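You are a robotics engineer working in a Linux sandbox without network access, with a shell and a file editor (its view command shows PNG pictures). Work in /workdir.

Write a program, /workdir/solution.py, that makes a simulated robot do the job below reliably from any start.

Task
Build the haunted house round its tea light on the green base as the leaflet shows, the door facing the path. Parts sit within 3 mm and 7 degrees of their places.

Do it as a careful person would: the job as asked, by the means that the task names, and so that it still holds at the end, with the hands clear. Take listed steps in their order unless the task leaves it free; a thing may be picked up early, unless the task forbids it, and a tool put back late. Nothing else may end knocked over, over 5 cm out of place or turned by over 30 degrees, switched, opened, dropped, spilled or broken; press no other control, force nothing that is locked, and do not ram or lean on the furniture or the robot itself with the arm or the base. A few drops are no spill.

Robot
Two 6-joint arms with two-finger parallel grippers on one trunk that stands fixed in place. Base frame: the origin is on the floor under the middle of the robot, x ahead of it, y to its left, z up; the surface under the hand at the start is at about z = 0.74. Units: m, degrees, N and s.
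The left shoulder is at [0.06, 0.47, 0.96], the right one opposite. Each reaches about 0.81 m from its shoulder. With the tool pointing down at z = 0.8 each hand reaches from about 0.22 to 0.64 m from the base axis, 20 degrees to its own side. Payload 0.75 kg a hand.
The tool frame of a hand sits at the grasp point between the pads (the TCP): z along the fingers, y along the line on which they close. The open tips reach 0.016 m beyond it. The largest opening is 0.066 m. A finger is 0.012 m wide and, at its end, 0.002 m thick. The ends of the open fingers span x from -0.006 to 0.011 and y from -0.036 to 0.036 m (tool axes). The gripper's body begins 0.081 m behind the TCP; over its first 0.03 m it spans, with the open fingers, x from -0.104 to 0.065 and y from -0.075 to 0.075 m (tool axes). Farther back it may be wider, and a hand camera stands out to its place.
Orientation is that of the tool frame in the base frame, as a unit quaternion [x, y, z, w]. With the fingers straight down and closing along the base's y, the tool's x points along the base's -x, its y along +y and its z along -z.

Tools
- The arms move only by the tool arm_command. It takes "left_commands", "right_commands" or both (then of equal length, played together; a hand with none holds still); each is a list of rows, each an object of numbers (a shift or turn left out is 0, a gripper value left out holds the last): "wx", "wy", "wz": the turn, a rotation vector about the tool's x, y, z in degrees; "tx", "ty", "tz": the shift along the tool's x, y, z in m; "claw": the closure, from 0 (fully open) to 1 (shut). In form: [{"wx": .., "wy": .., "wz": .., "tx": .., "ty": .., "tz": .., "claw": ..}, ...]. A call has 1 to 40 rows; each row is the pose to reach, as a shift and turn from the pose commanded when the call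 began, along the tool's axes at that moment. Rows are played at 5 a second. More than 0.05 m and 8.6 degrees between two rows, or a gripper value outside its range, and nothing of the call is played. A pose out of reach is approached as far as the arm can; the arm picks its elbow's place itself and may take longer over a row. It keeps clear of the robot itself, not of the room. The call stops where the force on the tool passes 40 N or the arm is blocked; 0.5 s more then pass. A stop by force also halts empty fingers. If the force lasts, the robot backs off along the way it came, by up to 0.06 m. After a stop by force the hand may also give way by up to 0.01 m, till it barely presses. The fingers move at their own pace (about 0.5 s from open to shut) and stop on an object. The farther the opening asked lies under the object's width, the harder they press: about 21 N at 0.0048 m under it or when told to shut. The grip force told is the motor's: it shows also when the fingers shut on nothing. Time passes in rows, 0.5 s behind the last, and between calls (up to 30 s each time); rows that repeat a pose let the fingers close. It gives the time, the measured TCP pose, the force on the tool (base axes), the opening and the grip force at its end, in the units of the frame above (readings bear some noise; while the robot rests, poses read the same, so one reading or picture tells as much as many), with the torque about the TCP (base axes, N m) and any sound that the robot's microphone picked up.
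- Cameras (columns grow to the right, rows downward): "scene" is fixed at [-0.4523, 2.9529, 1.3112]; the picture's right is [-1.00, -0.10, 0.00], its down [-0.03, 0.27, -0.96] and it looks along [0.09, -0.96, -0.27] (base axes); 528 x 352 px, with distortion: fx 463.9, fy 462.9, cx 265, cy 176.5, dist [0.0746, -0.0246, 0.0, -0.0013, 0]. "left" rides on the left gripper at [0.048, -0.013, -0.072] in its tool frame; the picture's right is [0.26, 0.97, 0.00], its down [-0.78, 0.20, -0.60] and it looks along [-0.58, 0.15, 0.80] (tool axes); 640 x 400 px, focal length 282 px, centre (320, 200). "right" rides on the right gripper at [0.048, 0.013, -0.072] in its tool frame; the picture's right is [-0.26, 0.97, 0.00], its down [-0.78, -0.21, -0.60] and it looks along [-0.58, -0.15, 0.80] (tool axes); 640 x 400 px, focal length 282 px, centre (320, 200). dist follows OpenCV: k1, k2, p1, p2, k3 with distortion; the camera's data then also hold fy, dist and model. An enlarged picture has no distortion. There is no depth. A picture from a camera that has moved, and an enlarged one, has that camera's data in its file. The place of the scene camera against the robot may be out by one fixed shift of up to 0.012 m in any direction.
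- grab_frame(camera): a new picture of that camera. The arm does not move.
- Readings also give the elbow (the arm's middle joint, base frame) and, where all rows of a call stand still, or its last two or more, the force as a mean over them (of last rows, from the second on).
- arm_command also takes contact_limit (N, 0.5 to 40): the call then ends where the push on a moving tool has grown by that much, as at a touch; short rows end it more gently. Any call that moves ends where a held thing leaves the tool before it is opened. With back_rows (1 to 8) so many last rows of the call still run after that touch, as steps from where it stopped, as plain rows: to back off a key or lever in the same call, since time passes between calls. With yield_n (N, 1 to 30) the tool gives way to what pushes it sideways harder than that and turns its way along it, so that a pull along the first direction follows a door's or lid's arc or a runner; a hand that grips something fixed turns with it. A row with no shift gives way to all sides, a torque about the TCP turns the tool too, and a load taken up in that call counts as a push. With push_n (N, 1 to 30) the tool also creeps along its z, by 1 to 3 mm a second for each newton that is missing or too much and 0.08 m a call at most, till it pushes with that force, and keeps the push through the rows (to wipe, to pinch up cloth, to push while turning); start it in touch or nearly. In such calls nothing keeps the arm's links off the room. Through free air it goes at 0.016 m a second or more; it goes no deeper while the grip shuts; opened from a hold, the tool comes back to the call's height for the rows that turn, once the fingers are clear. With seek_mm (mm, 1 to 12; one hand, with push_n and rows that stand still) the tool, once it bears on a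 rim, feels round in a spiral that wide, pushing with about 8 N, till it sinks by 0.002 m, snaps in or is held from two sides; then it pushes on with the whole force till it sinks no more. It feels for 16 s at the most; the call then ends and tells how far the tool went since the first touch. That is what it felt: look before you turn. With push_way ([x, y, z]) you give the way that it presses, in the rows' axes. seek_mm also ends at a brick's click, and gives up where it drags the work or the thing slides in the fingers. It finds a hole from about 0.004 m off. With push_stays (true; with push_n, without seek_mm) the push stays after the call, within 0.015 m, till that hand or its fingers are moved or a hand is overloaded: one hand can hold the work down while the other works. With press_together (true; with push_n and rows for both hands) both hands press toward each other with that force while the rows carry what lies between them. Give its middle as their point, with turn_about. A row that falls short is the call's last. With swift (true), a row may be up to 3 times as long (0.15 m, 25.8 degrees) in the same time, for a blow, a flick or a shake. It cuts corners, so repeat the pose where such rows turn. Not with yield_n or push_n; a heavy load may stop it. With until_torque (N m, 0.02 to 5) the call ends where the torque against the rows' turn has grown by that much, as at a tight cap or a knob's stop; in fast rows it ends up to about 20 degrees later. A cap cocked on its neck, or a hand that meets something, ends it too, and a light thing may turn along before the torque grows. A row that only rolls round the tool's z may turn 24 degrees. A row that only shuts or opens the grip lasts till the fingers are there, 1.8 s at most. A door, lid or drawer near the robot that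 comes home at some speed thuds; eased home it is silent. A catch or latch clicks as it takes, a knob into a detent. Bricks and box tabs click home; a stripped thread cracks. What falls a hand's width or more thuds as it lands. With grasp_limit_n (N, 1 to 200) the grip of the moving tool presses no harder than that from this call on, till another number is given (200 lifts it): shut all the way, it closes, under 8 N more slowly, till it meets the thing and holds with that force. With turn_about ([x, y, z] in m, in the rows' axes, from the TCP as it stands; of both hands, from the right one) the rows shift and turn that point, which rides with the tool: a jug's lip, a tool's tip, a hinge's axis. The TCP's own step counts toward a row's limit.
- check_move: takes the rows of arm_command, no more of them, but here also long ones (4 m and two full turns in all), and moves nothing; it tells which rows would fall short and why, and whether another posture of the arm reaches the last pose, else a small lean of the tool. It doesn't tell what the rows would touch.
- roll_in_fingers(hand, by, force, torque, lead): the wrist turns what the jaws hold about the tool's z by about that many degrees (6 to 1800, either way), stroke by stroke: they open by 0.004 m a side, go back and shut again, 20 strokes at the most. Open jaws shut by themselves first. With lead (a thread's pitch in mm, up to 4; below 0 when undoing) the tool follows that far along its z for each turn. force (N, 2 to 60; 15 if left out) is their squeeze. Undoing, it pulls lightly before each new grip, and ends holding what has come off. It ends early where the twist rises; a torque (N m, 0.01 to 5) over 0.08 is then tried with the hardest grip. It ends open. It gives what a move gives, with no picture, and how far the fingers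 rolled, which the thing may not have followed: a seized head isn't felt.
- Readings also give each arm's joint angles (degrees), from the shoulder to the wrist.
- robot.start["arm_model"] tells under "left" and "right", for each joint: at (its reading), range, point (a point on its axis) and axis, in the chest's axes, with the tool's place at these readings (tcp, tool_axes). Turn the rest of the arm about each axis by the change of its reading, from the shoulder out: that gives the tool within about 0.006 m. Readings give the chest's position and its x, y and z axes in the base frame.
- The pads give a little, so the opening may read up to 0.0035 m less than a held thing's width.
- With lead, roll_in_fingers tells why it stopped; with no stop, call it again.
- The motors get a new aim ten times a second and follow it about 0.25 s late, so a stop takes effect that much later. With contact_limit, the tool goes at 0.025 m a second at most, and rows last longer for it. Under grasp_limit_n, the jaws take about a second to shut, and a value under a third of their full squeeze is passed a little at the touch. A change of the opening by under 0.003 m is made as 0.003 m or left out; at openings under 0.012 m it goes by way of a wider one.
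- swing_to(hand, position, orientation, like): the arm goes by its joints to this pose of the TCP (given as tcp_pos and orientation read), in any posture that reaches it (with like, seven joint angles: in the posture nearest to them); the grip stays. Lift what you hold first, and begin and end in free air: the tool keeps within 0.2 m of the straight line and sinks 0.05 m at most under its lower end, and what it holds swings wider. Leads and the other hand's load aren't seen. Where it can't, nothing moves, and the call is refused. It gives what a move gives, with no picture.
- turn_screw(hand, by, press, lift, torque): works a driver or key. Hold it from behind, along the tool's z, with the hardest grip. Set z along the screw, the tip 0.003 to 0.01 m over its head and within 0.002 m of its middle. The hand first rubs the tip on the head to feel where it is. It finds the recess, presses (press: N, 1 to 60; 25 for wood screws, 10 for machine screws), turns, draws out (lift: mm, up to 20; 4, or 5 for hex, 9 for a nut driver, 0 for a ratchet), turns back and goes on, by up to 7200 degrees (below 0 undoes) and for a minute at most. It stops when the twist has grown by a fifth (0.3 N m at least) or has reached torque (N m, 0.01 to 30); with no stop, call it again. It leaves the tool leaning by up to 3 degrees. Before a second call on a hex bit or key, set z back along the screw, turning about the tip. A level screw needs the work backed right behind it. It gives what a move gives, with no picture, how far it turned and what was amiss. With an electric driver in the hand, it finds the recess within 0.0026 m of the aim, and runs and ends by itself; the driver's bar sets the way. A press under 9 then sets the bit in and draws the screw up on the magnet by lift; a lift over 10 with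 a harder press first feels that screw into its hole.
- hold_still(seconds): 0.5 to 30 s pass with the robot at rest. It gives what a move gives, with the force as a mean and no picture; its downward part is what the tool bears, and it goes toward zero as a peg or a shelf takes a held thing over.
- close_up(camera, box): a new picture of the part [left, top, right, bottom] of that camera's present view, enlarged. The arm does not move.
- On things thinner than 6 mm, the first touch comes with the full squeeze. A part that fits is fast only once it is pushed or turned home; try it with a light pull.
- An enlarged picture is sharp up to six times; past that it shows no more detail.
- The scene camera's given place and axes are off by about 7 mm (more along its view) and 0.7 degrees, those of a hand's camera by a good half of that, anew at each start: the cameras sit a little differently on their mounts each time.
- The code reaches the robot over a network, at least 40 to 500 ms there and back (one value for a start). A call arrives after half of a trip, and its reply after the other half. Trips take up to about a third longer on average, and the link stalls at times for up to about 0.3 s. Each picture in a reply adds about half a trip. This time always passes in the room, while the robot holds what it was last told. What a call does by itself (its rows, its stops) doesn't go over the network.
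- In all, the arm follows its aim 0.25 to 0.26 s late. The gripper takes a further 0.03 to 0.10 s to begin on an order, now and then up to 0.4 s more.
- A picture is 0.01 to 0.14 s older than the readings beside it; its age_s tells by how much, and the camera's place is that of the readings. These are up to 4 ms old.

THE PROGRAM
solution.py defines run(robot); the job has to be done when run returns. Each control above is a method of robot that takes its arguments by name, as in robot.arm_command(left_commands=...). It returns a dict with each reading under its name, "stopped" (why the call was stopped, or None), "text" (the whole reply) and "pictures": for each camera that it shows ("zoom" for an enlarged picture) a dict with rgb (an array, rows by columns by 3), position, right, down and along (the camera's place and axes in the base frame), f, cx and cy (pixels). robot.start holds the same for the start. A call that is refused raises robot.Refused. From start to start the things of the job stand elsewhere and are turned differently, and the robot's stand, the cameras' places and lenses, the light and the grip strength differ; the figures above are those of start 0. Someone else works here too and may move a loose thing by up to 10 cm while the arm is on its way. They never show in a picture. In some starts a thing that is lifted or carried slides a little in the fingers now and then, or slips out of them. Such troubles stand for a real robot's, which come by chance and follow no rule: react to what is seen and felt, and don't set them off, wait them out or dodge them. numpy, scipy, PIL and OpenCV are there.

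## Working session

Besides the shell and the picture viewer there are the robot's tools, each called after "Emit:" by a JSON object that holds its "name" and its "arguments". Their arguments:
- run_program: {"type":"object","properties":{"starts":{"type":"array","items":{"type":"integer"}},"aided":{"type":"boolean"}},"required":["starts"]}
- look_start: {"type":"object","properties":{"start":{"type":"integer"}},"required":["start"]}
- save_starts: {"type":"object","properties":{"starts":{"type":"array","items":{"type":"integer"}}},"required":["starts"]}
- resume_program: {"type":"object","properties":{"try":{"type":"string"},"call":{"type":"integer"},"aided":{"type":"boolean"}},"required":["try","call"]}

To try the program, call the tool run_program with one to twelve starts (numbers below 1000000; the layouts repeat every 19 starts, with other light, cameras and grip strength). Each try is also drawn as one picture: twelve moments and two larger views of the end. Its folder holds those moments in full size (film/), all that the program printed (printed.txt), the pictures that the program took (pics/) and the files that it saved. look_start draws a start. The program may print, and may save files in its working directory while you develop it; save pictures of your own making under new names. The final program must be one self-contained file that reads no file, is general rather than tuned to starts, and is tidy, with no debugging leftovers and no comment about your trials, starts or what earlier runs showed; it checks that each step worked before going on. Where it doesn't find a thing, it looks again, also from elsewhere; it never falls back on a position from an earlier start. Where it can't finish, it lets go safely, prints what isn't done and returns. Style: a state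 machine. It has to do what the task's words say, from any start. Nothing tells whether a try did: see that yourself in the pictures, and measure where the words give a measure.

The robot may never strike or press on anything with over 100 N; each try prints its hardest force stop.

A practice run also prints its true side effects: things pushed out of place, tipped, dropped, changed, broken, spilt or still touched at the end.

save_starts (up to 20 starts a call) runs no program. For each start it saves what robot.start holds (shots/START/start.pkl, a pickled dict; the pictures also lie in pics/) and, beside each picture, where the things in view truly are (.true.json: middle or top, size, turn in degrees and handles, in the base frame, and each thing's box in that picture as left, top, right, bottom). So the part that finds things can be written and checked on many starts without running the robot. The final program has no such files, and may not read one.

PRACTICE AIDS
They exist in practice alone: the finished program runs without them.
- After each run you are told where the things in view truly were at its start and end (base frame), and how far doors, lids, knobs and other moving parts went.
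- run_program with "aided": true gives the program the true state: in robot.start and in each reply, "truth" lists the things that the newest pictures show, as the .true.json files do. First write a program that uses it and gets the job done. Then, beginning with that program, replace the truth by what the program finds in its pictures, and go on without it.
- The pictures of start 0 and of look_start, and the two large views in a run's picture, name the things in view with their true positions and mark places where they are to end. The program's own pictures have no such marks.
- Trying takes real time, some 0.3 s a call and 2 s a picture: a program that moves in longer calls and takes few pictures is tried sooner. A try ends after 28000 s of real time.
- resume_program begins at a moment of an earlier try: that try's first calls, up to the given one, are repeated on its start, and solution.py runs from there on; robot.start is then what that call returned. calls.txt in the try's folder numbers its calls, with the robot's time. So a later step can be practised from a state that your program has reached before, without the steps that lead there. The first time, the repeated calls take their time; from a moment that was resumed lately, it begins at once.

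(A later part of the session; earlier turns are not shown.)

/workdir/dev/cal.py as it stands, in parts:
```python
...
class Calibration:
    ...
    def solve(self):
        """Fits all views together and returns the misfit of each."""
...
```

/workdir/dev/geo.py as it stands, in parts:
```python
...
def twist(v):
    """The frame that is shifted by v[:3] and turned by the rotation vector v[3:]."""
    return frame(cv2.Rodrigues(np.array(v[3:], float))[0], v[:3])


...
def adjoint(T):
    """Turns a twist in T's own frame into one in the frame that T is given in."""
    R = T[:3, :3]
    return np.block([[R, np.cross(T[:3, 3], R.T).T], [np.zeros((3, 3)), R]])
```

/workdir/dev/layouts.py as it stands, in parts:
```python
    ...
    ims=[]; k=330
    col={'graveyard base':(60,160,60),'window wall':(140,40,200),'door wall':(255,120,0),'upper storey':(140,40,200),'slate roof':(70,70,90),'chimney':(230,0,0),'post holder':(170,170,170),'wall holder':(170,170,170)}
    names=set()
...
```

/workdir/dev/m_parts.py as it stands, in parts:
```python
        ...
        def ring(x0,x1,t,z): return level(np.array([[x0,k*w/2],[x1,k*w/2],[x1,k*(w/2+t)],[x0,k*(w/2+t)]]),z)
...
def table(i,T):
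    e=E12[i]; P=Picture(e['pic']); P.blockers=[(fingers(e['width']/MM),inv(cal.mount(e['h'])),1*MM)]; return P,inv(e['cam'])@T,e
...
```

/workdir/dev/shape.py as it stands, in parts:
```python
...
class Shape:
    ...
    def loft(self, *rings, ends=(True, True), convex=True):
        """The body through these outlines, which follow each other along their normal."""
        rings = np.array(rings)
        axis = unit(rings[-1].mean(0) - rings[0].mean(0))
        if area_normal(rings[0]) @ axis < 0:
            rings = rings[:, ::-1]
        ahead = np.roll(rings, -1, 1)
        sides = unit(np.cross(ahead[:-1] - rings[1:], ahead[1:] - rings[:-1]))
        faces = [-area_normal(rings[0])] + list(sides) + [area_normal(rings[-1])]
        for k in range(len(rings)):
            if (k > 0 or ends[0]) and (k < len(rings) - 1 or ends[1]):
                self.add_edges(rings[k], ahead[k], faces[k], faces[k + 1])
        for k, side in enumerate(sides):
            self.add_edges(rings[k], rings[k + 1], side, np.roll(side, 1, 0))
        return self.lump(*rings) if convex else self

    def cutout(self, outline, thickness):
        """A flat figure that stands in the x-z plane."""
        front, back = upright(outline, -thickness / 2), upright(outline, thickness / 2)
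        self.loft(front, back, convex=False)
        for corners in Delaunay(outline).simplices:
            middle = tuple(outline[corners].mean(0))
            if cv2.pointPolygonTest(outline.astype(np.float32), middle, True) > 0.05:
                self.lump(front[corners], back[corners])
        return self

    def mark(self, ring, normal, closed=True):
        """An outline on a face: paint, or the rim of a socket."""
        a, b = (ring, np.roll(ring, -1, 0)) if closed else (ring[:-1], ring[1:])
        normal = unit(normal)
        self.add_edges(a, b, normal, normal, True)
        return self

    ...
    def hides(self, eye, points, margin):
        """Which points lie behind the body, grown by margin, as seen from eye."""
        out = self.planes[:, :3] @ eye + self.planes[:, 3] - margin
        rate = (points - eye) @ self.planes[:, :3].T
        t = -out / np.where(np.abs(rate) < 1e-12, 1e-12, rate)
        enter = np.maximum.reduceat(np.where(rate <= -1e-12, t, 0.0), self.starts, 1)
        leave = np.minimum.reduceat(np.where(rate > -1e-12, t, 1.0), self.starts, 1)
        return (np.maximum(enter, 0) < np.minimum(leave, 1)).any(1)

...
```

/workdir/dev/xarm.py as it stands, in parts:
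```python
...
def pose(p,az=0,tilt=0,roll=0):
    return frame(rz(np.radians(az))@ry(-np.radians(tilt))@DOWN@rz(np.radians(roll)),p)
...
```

View /workdir/pics/a.png

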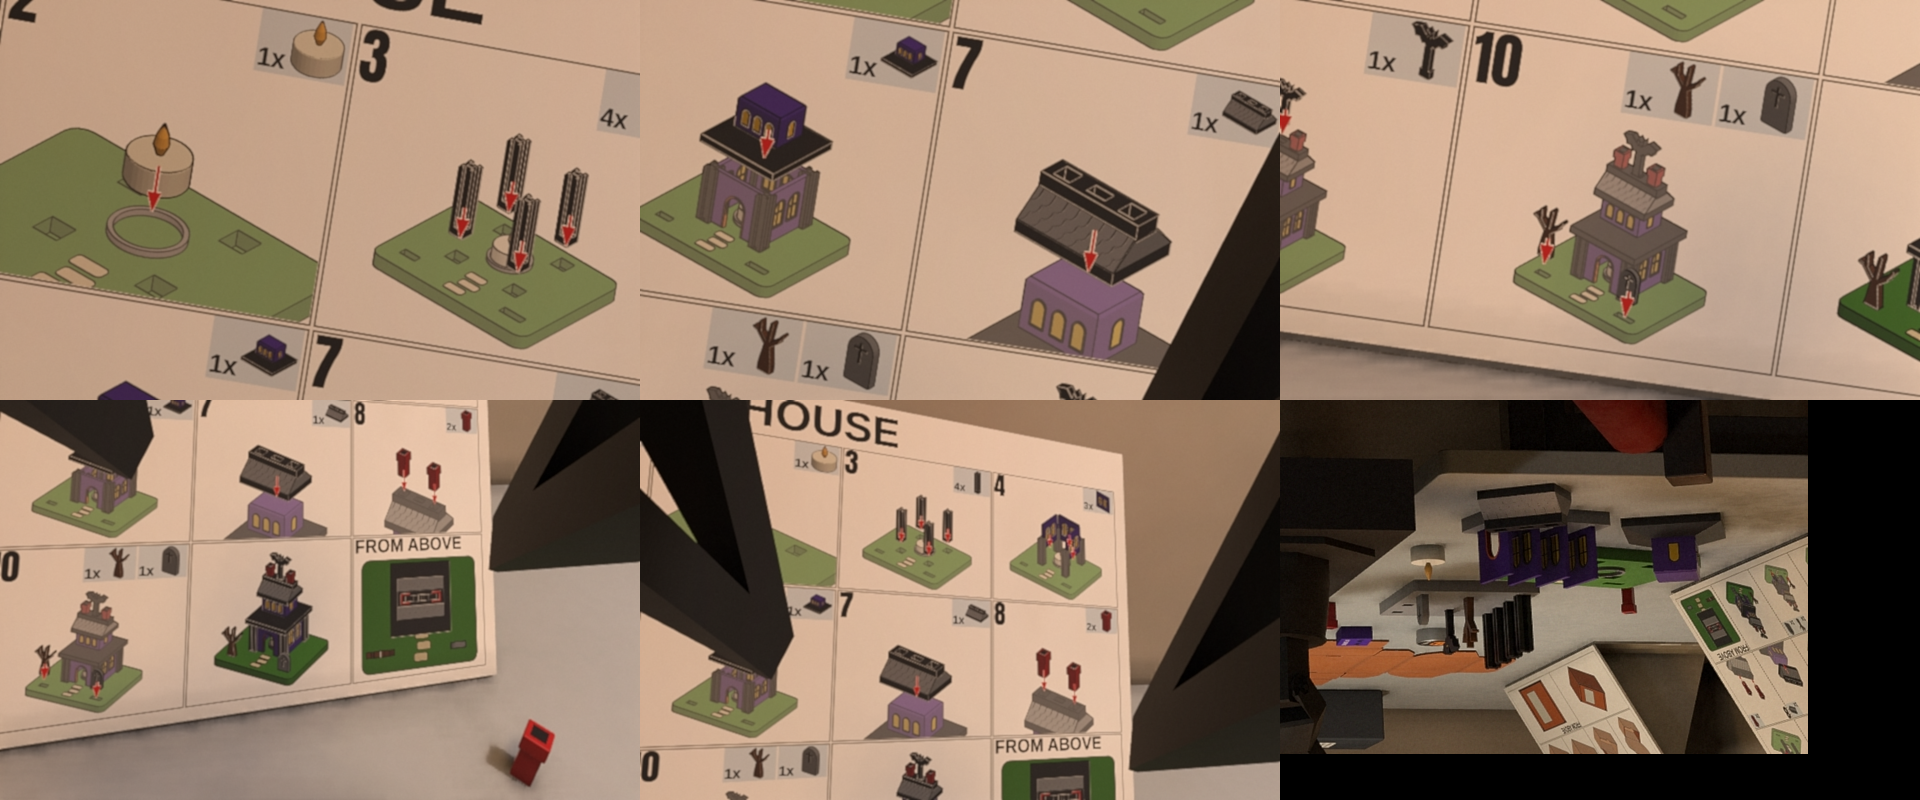

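```bash
mkdir -p /workdir/src; cd /workdir/src
cat > a_geo.py <<'E'
"""Builds the haunted house on its green base with two arms and their hand cameras.

Things are found by fitting their edges in the pictures. The arms calibrate themselves on the
base, slide it to where both reach it, and then set in one part after another, in the order
of the leaflet. Lengths are in metres and angles in radians, but shapes are drawn in mm.
"""
import copy
import itertools

import cv2
import numpy as np
from numpy.lib.stride_tricks import sliding_window_view
from scipy.spatial import ConvexHull, Delaunay
from scipy.spatial.distance import cdist
from scipy.spatial.transform import Rotation

MM = 0.001
DEG = np.pi / 180
TABLE = 0.74
UP = np.array([0.0, 0.0, 1.0])


# ---------------------------------------------------------------- frames

def rotation(axis, angle):
    R = np.zeros(np.shape(angle) + (3, 3))
    i, j = (axis + 1) % 3, (axis + 2) % 3
    R[..., axis, axis] = 1
    R[..., i, i] = R[..., j, j] = np.cos(angle)
    R[..., j, i], R[..., i, j] = np.sin(angle), -np.sin(angle)
    return R


def rx(angle):
    return rotation(0, angle)


def ry(angle):
    return rotation(1, angle)


def rz(angle):
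    return rotation(2, angle)


def frame(R, p=(0, 0, 0)):
    T = np.zeros(np.broadcast_shapes(np.shape(R)[:-2], np.shape(p)[:-1]) + (4, 4))
    T[..., :3, :3], T[..., :3, 3], T[..., 3, 3] = R, p, 1
    return T


def shift(p):
    return frame(np.eye(3), p)


def raised(T, height):
    return shift(np.multiply.outer(height, UP)) @ T


def inv(T):
    R = np.swapaxes(T[..., :3, :3], -1, -2)
    return frame(R, -(R @ T[..., :3, 3:])[..., 0])


def apply(T, points):
    """The points as the frame T carries them; many frames give as many sets of points."""
    origin = T[:3, 3] if T.ndim == 2 else T[..., None, :3, 3]
    return np.asarray(points) @ np.swapaxes(T[..., :3, :3], -1, -2) + origin


def twist(v):
    """The frame that is shifted by v[:3] and turned by the rotation vector v[3:]."""
    return frame(Rotation.from_rotvec(v[..., 3:]).as_matrix(), v[..., :3])


def untwist(T):
    return np.concatenate([T[..., :3, 3], Rotation.from_matrix(T[..., :3, :3]).as_rotvec()], -1)


def adjoint(T):
    """Turns a twist in T's own frame into one in the frame that T is given in."""
    R = T[:3, :3]
    return np.block([[R, np.cross(T[:3, 3], R.T).T], [np.zeros((3, 3)), R]])


def norm(v):
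    return np.linalg.norm(v, axis=-1)


def unit(v):
    v = np.asarray(v, float)
    return v / np.maximum(norm(v), 1e-12)[..., None]


def yaw_of(T):
    return np.arctan2(T[..., 1, 0], T[..., 0, 0])


def lean_of(T):
    return np.arccos(np.clip(T[..., 2, 2], -1, 1))


def wrap(angle):
    return (angle + np.pi) % (2 * np.pi) - np.pi


def grid(*axes):
    """All combinations of these values, one a row."""
    return np.stack(np.meshgrid(*axes, indexing='ij'), -1).reshape(-1, len(axes))


def spread(shifts, turns):
    """The covariance of a pose from its deviations along and about x, y, z in mm and degrees."""
    return np.diag(np.square(np.r_[np.ones(3) * shifts * MM, np.ones(3) * turns * DEG]))


def level_spread(pose, along, about, up=0.5, lean=0.2):
    """Such a covariance, in the pose's own frame, for deviations on the table."""
    R = adjoint(frame(pose[:3, :3].T))
    return R @ spread((along, along, up), (lean, lean, about)) @ R.T
E
cat > b_shape.py <<'E'
from a_geo import *
#---
# ---------------------------------------------------------------- shapes

def rect(w, d, x=0.0, y=0.0, r=0.0):
    """The outline of a rectangle about (x, y), with corners rounded by r."""
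    out = []
    for k, (sx, sy) in enumerate([(1, 1), (-1, 1), (-1, -1), (1, -1)]):
        for a in (k + np.linspace(0, 1, 5 if r else 1)) * np.pi / 2:
            out.append([x + sx * (w / 2 - r) + r * np.cos(a), y + sy * (d / 2 - r) + r * np.sin(a)])
    return np.array(out)


def circle(r, x=0.0, y=0.0, n=32):
    a = np.arange(n) * 2 * np.pi / n
    return np.c_[x + r * np.cos(a), y + r * np.sin(a)]


def arch(w, bottom, top, x=0.0):
    bow = circle(w / 2, x, top - w / 2, 20)[:11]
    return np.vstack([[x + w / 2, bottom], bow, [x - w / 2, bottom]])


def mirrored(half):
    """An outline from its right half, listed from the bottom up."""
    half = np.array(half, float)
    return np.vstack([half, half[half[:, 0] > 0][::-1] * [-1, 1]])


def level(outline, z):
    return np.c_[outline, np.full(len(outline), float(z))]


def upright(outline, y):
    return np.c_[outline[:, 0], np.full(len(outline), float(y)), outline[:, 1]]


def area_normal(ring):
    return unit(np.cross(ring, np.roll(ring, -1, 0)).sum(0))


class Shape:
    """A body as edges to find in pictures and as convex lumps that hide and collide."""

    def __init__(self):
        self.edges = np.zeros((0, 4, 3))        # two ends and the normals of the two faces
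        self.marked = np.zeros(0, bool)         # shows even where it is no outline
        self.lumps = []                         # corners of each
        self.planes, self.starts = np.zeros((0, 4)), []

    def add_edges(self, a, b, n1, n2, marked=None):
        rows = np.stack(np.broadcast_arrays(a * MM, b * MM, n1, n2), 1)
        if marked is None:
            marked = (rows[:, 2] * rows[:, 3]).sum(1) < np.cos(35 * DEG)
        self.edges = np.concatenate([self.edges, rows])
        self.marked = np.r_[self.marked, np.broadcast_to(marked, len(rows))]

    def add_lumps(self, lumps, planes, starts):
        self.starts += [len(self.planes) + k for k in starts]
        self.planes = np.vstack([self.planes, planes])
        self.lumps += lumps
        self.corners = np.vstack(self.lumps)
        self.low, self.high = self.corners.min(0), self.corners.max(0)
        self.middle = (self.low + self.high) / 2
        self.radius = norm(self.corners - self.middle).max()
        return self

    def lump(self, *rings):
        points = np.vstack(rings) * MM
        hull = ConvexHull(points)
        box = np.r_[np.c_[np.eye(3), -points.max(0)], np.c_[-np.eye(3), points.min(0)]]
        planes = np.unique(np.r_[hull.equations, box].round(6), axis=0)
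        return self.add_lumps([points[hull.vertices]], planes, [0])

    def loft(self, *rings, ends=(True, True), marked=None, convex=True):
        """The body through these outlines, which follow each other along their normal."""
        rings = np.array(rings)
        if area_normal(rings[0]) @ (rings[-1].mean(0) - rings[0].mean(0)) < 0:
            rings = rings[:, ::-1]
        ahead = np.roll(rings, -1, 1)
        sides = unit(np.cross(ahead[:-1] - rings[1:], ahead[1:] - rings[:-1]))
        faces = [-area_normal(rings[0])] + list(sides) + [area_normal(rings[-1])]
        for k in range(len(rings)):
            if (k > 0 or ends[0]) and (k < len(rings) - 1 or ends[1]):
                self.add_edges(rings[k], ahead[k], faces[k], faces[k + 1], marked)
        for k, side in enumerate(sides):
            self.add_edges(rings[k], rings[k + 1], side, np.roll(side, 1, 0), marked)
        return self.lump(*rings) if convex else self

    def cutout(self, outline, thickness):
        """A flat figure that stands in the x-z plane."""
        front, back = upright(outline, -thickness / 2), upright(outline, thickness / 2)
        self.loft(front, back, convex=False)
        for corners in Delaunay(outline).simplices:
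            middle = tuple(outline[corners].mean(0))
            if cv2.pointPolygonTest(outline.astype(np.float32), middle, True) > 0.05:
                self.lump(front[corners], back[corners])
        return self

    def mark(self, ring, normal=UP, closed=True):
        """An outline on a face: paint, or the rim of a socket."""
        a, b = (ring, np.roll(ring, -1, 0)) if closed else (ring[:-1], ring[1:])
        self.add_edges(a, b, normal, normal, True)
        return self

    def mark_faces(self, outline, y, turn=0.0, closed=True):
        """The same outline on the front and on the back."""
        for k in (-1, 1):
            self.mark(upright(outline, k * y) @ rz(turn).T, k * rz(turn)[:, 1], closed)
        return self

    def join(self, other, pose):
        """Takes in another shape that stands at this pose."""
        edges = other.edges @ pose[:3, :3].T
        edges[:, :2] += pose[:3, 3]
        self.edges, self.marked = np.r_[self.edges, edges], np.r_[self.marked, other.marked]
        return self.add_lumps([apply(pose, c) for c in other.lumps], other.planes @ inv(pose), other.starts)

    def clearance(self, points, enough=0.06):
        """About how far these points lie outside the body, exactly only up to `enough`."""
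        gap = np.maximum(self.low - points, points - self.high).max(-1)
        near = gap < enough
        if near.any():
            each = points[near] @ self.planes[:, :3].T + self.planes[:, 3]
            gap[near] = np.maximum.reduceat(each, self.starts, 1).min(1)
        return gap

    def hides(self, eye, points, margin):
        """Which points lie behind the body, grown by margin, as seen from eye."""
        rays = points - eye
        nearest = np.clip(rays @ (self.middle - eye) / (rays * rays).sum(1), 0, 1)
        hidden = norm(eye + nearest[:, None] * rays - self.middle) < self.radius + 2 * abs(margin)
        if hidden.any():
            rate = rays[hidden] @ self.planes[:, :3].T
            rate[np.abs(rate) < 1e-12] = 1e-12
            t = (margin - self.planes[:, :3] @ eye - self.planes[:, 3]) / rate
            enter = np.maximum.reduceat(np.where(rate < 0, t, 0.0), self.starts, 1)
            leave = np.minimum.reduceat(np.where(rate > 0, t, 1.0), self.starts, 1)
            hidden[hidden] = (np.maximum(enter, 0) < np.minimum(leave, 1)).any(1)
        return hidden

    def filling(self, step):
        """Points of a grid of about that step which lie in the body."""
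        counts = np.ceil((self.high - self.low) / step).astype(int)
        points = grid(*[np.linspace(a, b, 2 * n + 1)[1::2] for a, b, n in zip(self.low, self.high, counts)])
        return points[self.clearance(points) < 0]
E
cat > c_body.py <<'E'
from b_shape import *
#---
# ---------------------------------------------------------------- the robot's geometry

SIDES = ('left', 'right')
OUTWARD = {'left': 1, 'right': -1}
SHOULDER = {side: np.array([0.06, 0.47 * OUTWARD[side], 0.96]) for side in SIDES}
UPPER, UPPER_BEND, FORE, HAND = 0.3059, 11.22 * DEG, 0.3, 0.2
MOUNT = {'left': twist(np.r_[0.0483, -0.0129, -0.07245, np.radians([-31.16, -23.97, 72.44])]),
         'right': twist(np.r_[0.0483, 0.0129, -0.07245, np.radians([-25.67, -33.42, 100.85])])}
FOCAL = 282.0
DOWN = np.diag([-1.0, 1.0, -1.0])
WIDEST = 0.066
PAD = np.array([0.003, 0.0, 0.008])             # where the fingers hold, in the tool's frame
FINGER = np.array([[16.4, -2, 8.5, 1], [-20, -14, 15.6, 17.6], [-45, -26, 26, 25], [-75, -26, 26, 25]])
JOINT_RANGE = np.radians([[-130, -90, 32, -168, 12, -168], [130, 66, 151, 168, 120, 168]])
JOINT_EASE = np.radians([10, 10, 26, 10, 22, 10])


def links(side, q):
    """The tool's frame, and for each joint a point on its axis and the axis' direction."""
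    q = np.moveaxis(q, -1, 0)
    turned = rz(q[0])
    fore = turned @ ry(q[1] + q[2])
    rolled = fore @ rz(q[3])
    R = rolled @ ry(q[4]) @ rz(q[5])
    elbow = SHOULDER[side] + (turned @ ry(q[1] + UPPER_BEND))[..., 2] * UPPER
    wrist = elbow + fore[..., 2] * FORE
    shoulder = np.broadcast_to(SHOULDER[side], wrist.shape)
    axes = [turned[..., 2], turned[..., 1], turned[..., 1], fore[..., 2], rolled[..., 1], R[..., 2]]
    return (frame(R, wrist + HAND * R[..., 2]),
            np.stack([shoulder, shoulder, elbow, wrist, wrist, wrist], -2), np.stack(axes, -2))


def forward(side, q):
    return links(side, q)[0]


def inverse(side, T):
    """Joint angles for tool frames, elbow up; the arm is stretched out where it can't reach."""
    w = T[..., :3, 3] - HAND * T[..., :3, 2] - SHOULDER[side]
    bend = np.arccos(np.clip(((w * w).sum(-1) - UPPER ** 2 - FORE ** 2) / (2 * UPPER * FORE), -1, 1))
    turn = np.arctan2(w[..., 1], w[..., 0])
    lift = np.arctan2(norm(w[..., :2]), w[..., 2]) - np.arctan2(FORE * np.sin(bend), UPPER + FORE * np.cos(bend))
    M = ry(-lift - bend) @ rz(-turn) @ T[..., :3, :3]
    return np.stack([turn, lift - UPPER_BEND, bend + UPPER_BEND, np.arctan2(M[..., 1, 2], M[..., 0, 2]),
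                     lean_of(M), np.arctan2(M[..., 2, 1], -M[..., 2, 0])], -1)


def ease(q):
    """How well the arm works in these postures: 1 at best, below 0 where it doesn't."""
    return np.minimum((np.minimum(q - JOINT_RANGE[0], JOINT_RANGE[1] - q) / JOINT_EASE).min(-1), 1)


def motion(at, points, axes):
    """The twists, in the frame `at`, of unit turns about these axes: one column each."""
    R = at[:3, :3]
    return np.c_[np.cross(axes, at[:3, 3] - points) @ R, axes @ R].T


def sharpen(side, q, T):
    """Joint angles near q that give the tool frame T, which is read more finely than they are."""
    tool, points, axes = links(side, q)
    scale = np.r_[1, 1, 1, [0.1] * 3]
    J = motion(tool, points, axes) * scale[:, None]
    return q + np.linalg.solve(J.T @ J + 1e-5 * np.eye(6), J.T @ (untwist(inv(tool) @ T) * scale))


def finger_shape(opening):
    """The fingers as they hide things from the cameras."""
    shape = Shape()
    for k in (-1, 1):
        rings = [level(rect(b - a, t, (a + b) / 2, k * (opening / MM + t) / 2), z) for z, a, b, t in FINGER]
        shape.lump(*rings[:2]).lump(*rings[1:])
    return shape


def hand_balls(opening):
    """Balls (x, y, z, radius) in the tool's frame that cover a hand with its two cameras."""
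    balls = [(0, y, -96, 24) for y in np.linspace(-55, 55, 6)]
    balls += [(x, y, -101, 26) for x in (-35, -60, -82) for y in (-10, 10)]
    balls += [(56, -14, -84, 19), (56, 14, -84, 19), (30, 0, -96, 22), (0, 0, -130, 45), (0, 0, -165, 45)]
    for z in (16.4, 11, 5, -2, -10, -19, -29, -40, -52, -66):
        a, b, t = (np.interp(-z, -FINGER[:, 0], FINGER[:, k]) for k in (1, 2, 3))
        r = min(t / 2, 6)
        for x, y in grid(np.linspace(a + r / 2, b - r / 2, 3), np.unique([r, t - r])):
            balls += [(x, k * (opening / MM / 2 + y), min(z, 16.4 - r), r) for k in (-1, 1)]
    return np.array(balls) * MM


def arm_balls(side, q, balls):
    """Where a hand's balls and those of its forearm are in these postures, and their radii."""
    tool, points, axes = links(side, q)
    back = np.arange(4)[:, None] * 0.06
    fore = points[..., None, 3, :] - back * axes[..., None, 3, :]
    return np.concatenate([apply(tool, balls[:, :3]), fore], -2), np.r_[balls[:, 3], [0.045] * len(back)]
E
cat > d_kit.py <<'E'
from c_body import *
#---
# ---------------------------------------------------------------- the kit

def spot(x=0.0, y=0.0, z=0.0, turn=0.0):
    """A frame given in mm and degrees about z."""
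    return frame(rz(turn * DEG), np.array([x, y, z]) * MM)


def pinch(width, x=0.0, y=0.0, z=0.0, turn=0.0, cost=0.0, most=180, least=0):
    """A place to hold a thing: the pads meet there along y, turned about z, and the hand
    may come in between `least` and `most` degrees from straight above."""
    tilts = [a for a in range(-170, 181, 10) if least <= abs(a) <= most]
    frames = [spot(x, y, z, turn) @ frame(ry(a * DEG) @ DOWN @ rz(flip)) @ shift(-PAD)
              for a in tilts for flip in (0, np.pi)]
    return [(T, width * MM, cost) for T in frames]


class Kind:
    """What all things of one kind share. Each stands on the origin of its frame, front to -y."""

    def __init__(self, name, shape, colours, turns=1, pinches=(), entry=10):
        self.name, self.shape, self.colours = name, shape, colours
        self.turns = frame(rz(np.arange(turns) * 2 * np.pi / turns))     # leave it the same
        self.entry = entry * MM                 # how far it goes into its seat
        grips = sum(pinches, [])
        self.grips, self.widths, self.costs = (np.array([g[k] for g in grips]) for k in range(3))
        inner = shape.filling(10 * MM)
        outer = np.unique(np.r_[shape.corners, shape.edges[:, :2].mean(1)].round(3), axis=0)
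        outer = outer[np.unique(np.floor(outer / (5 * MM)), axis=0, return_index=True)[1]]
        self.balls = np.r_[np.c_[inner, np.full(len(inner), 4 * MM)], np.c_[outer, np.full(len(outer), MM)]]


def peg(w, d, top):
    return [level(rect(w - 2.2, d - 2.2), 0), level(rect(w, d), 2.5), level(rect(w, d), top)]


def plate(w, d, r, ends=(True, True)):
    return Shape().loft(level(rect(w, d, r=r), 0), level(rect(w, d, r=r), 14), ends=ends)


def base_kind():
    shape = plate(190, 150, 12, (False, True))
    for x, y in grid((-36, 36), (-16, 56)):
        shape.mark(level(rect(17, 17, x, y), 14))
    shape.mark(level(circle(22.5, 0, 20), 18)).mark(level(circle(19.3, 0, 20), 18))
    shape.lump(level(circle(22.5, 0, 20, 16), 13), level(circle(22.5, 0, 20, 16), 18))
    for x, y in ((0, -30), (3, -45), (-2, -60)):
        shape.mark(level(rect(22, 11, x, y, 3), 14.4))
    shape.mark(level(rect(19, 9, -66, -50), 14)).mark(level(rect(27, 9, 62, -50), 14))
    return Kind('base', shape, ['green'])


def post_rack_kind():
    shape = plate(170, 150, 5)
    for x in (10, 55):
        shape.mark(level(rect(13, 13, x, -58), 14))
    return Kind('post holder', shape, ['grey'])


def light_kind():
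    shape = Shape()
    shape.loft(*[level(circle(r), z) for r, z in ((17.5, 0), (18.5, 1), (18.5, 16), (17.5, 17))], marked=False)
    flame = ((2.3, 17), (4.3, 22.3), (3.7, 27.9), (0.6, 36))
    shape.loft(*[level(circle(r, n=12), z) for r, z in flame], marked=False)
    pinches = [pinch(37, z=z, turn=a, most=60) for a in range(0, 180, 15) for z in (15.5, 17.5)]
    return Kind('tea light', shape, ['cream', 'yellow'], 24, pinches, 4)


def post_kind():
    shape = Shape().loft(*peg(16, 16, 10), ends=(True, False))
    for w, x, y in [(8, 0, 0)] + [(5.1, x, y) for x, y in grid((-5.45, 5.45), (-5.45, 5.45))]:
        rings = [level(rect(w - less, w - less, x, y), z) for less, z in ((0, 10), (0, 74.1), (2.4, 76))]
        shape.loft(*rings, ends=(False, True))
    pinches = [pinch(16, z=z, turn=a, cost=cost) for a in (0, 90) for z, cost in ((62, 0), (68, 0.05), (45, 0.2))]
    return Kind('post', shape, ['dark'], 4, pinches)


def wall_kind():
    shape = Shape().loft(level(rect(63, 5), 0), level(rect(63, 5), 64))
    for x in (-12, 12):
        shape.mark_faces(arch(19, 16, 50, x), 2.7)
    return Kind('window wall', shape, ['purple', 'yellow'], 2, [pinch(5, z=55), pinch(5, z=59, cost=0.1)], 66)


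def door_kind():
    doorway = arch(24, 0, 42.2)
    shape = Shape().cutout(np.vstack([doorway, [[-31.5, 0], [-31.5, 64], [31.5, 64], [31.5, 0]]]), 5)
    shape.mark_faces(arch(28, 0, 44.2), 2.7, closed=False)
    return Kind('door wall', shape, ['purple', 'orange'], 2, [pinch(5, z=55), pinch(5, z=59, cost=0.1)], 66)


def storey_kind():
    skirt, box = rect(100, 100), rect(58, 44)
    shape = Shape().loft(level(skirt, 0), level(skirt, 9), level(box, 19))
    shape.loft(level(box, 19), level(box, 53.7), level(rect(55, 41), 56), ends=(False, True))
    for x in (-16, 0, 16):
        shape.mark_faces(arch(9, 26, 44, x), 22.2)
    shape.mark_faces(arch(9, 26, 44), 29.2, 90 * DEG).mark(level(rect(89.5, 89.5), 0), -UP)
    pinches = [pinch(44, z=44), pinch(58, z=44, turn=90, cost=0.25)]
    return Kind('upper storey', shape, ['purple', 'dark', 'yellow'], 2, pinches, 6)


def roof_kind():
    eaves, ridge = rect(78, 56), rect(78, 20)
    shape = Shape().loft(level(eaves, 0), level(eaves, 9), level(ridge, 26))
    shape.loft(level(ridge, 26), level(ridge, 36), ends=(False, True))
    for w, d, x in ((13, 13, -26), (15, 9, 0), (13, 13, 26)):
        shape.mark(level(rect(w, d, x), 36))
    shape.mark(level(rect(59, 45), 0), -UP)
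    pinches = [pinch(20, z=34), pinch(56, z=11, cost=0.3)]
    return Kind('roof', shape, ['dark', 'grey'], 2, pinches, 6)


def chimney_kind():
    shape = Shape().loft(*peg(12, 12, 22), ends=(True, False))
    shape.loft(level(rect(15, 15), 22), level(rect(15, 15), 31.7)).mark(level(rect(9.6, 9.6), 32))
    return Kind('chimney', shape, ['red'], 4, [pinch(15, z=27, turn=a) for a in (0, 90)])


def bat_kind():
    wing = [(4.5, 11), (4.5, 42), (5, 44), (9, 42.6), (13, 48.4), (19, 47.4), (21, 53.4), (26, 58.2),
            (13, 62), (4.9, 54.3), (4.5, 62), (0, 57.3)]
    shape = Shape().loft(*peg(14, 8, 11)).cutout(mirrored(wing), 8)
    for x in (-2.2, 2.2):
        shape.mark_faces(circle(1.3, x, 53.4, 8), 4.2)
    return Kind('bat', shape, ['dark'], 1, [pinch(8, z=47)])


def tree_kind():
    outline = [(9, 11), (4.5, 37), (15.8, 46.6), (15.8, 48.4), (21.8, 57.9), (21.4, 59.7), (18.7, 59.6),
               (12.6, 50), (2.9, 42.7), (5.3, 66), (4.8, 67.8), (1.5, 67.9), (0.8, 65.5), (-1.8, 42.4),
               (-10.1, 50.6), (-11.3, 63.7), (-14.4, 63.4), (-14, 52.5), (-22.2, 54.2), (-22.4, 51.4),
               (-16.4, 49.2), (-4.5, 37), (-9, 11)]
    shape = Shape().loft(*peg(18, 8, 11), ends=(True, False)).cutout(np.array(outline), 8)
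    return Kind('tree', shape, ['brown'], 1, [pinch(8, z=38), pinch(8, z=44, cost=0.1)])


def stone_kind():
    shape = Shape().loft(*peg(26, 8, 3), ends=(True, False)).cutout(arch(26, 2.5, 44), 8)
    cross = [(1.3, 19.6), (1.3, 31.6), (6.5, 31.6), (6.5, 34.4), (1.3, 34.4), (1.3, 38.5)]
    shape.mark_faces(mirrored(cross), 4.1)
    return Kind('gravestone', shape, ['grey'], 1, [pinch(8, z=33), pinch(8, z=38, cost=0.1)])


BASE, POST_RACK, WALL_RACK = base_kind(), post_rack_kind(), Kind('wall holder', plate(82, 130, 5), ['grey'])
LIGHT, POST, WALL, DOOR = light_kind(), post_kind(), wall_kind(), door_kind()
STOREY, ROOF, CHIMNEY = storey_kind(), roof_kind(), chimney_kind()
BAT, TREE, STONE = bat_kind(), tree_kind(), stone_kind()

RACKED = {POST_RACK: [(POST, spot(x, 58, 4)) for x in (-66, -22, 22, 66)]
          + [(TREE, spot(-45, 0, 4)), (BAT, spot(40, 0, 4)), (STONE, spot(-55, -58, 4))],
          WALL_RACK: [(DOOR, spot(0, -48, 4))] + [(WALL, spot(0, y, 4)) for y in (-16, 16, 48)]}

# The leaflet's steps: each part, what it rests on, and where.
LEAFLET = [[(LIGHT, BASE, spot(0, 20, 14))],
           [(POST, BASE, spot(x, y, 4)) for x, y in grid((-36, 36), (-16, 56))],
           [(WALL, BASE, spot(x, y, 14, a)) for x, y, a in ((-36, 20, 90), (0, 56, 0), (36, 20, 90))],
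           [(DOOR, BASE, spot(0, -16, 14))],
           [(STOREY, BASE, spot(0, 20, 74))],
           [(ROOF, STOREY, spot(0, 0, 50))],
           [(CHIMNEY, ROOF, spot(x, 0, 26)) for x in (-26, 26)],
           [(BAT, ROOF, spot(0, 0, 26))],
           [(TREE, BASE, spot(-66, -50, 4)), (STONE, BASE, spot(62, -50, 4))]]
E
time python -c "
from d_kit import *
for k in (BASE,LIGHT,POST,WALL,DOOR,STOREY,ROOF,CHIMNEY,BAT,TREE,STONE): print(k.name,len(k.shape.edges),len(k.shape.lumps),len(k.shape.planes),len(k.grips),len(k.balls))
print(len(hand_balls(.02)))
q=np.random.uniform(*JOINT_RANGE,(5,6)); print(np.abs(inverse('left',forward('left',q))-q).max(1))
"; cat ../runs/018_start9/calls.txt | head -5; ls ../runs/018_start9/pics | head -12
```

```text
base 188 2 44 0 754
tea light 308 2 144 624 119
post 96 6 60 432 108
window wall 64 1 6 144 103
door wall 75 15 128 144 84
upper storey 144 2 20 144 356
roof 44 2 14 144 168
chimney 32 2 16 144 55
bat 121 22 186 72 98
tree 85 20 177 144 78
gravestone 79 12 102 144 59
113
[1.33226763e-15 2.22044605e-16 1.11022302e-16 4.44089210e-16
 6.66133815e-16]
1 1.8 s swing_to
2 3.2 s swing_to
3 4.0 s arm_command
4 4.9 s arm_command
5 7.5 s arm_command
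000_left.json
000_left.png
000_right.json
000_right.png
000_scene.json
000_scene.png
013_zoom.json
013_zoom.png
029_zoom.json
029_zoom.png
034_zoom.json
034_zoom.png
real	0m0.935s
user	0m0.905s
sys	0m0.086s
```

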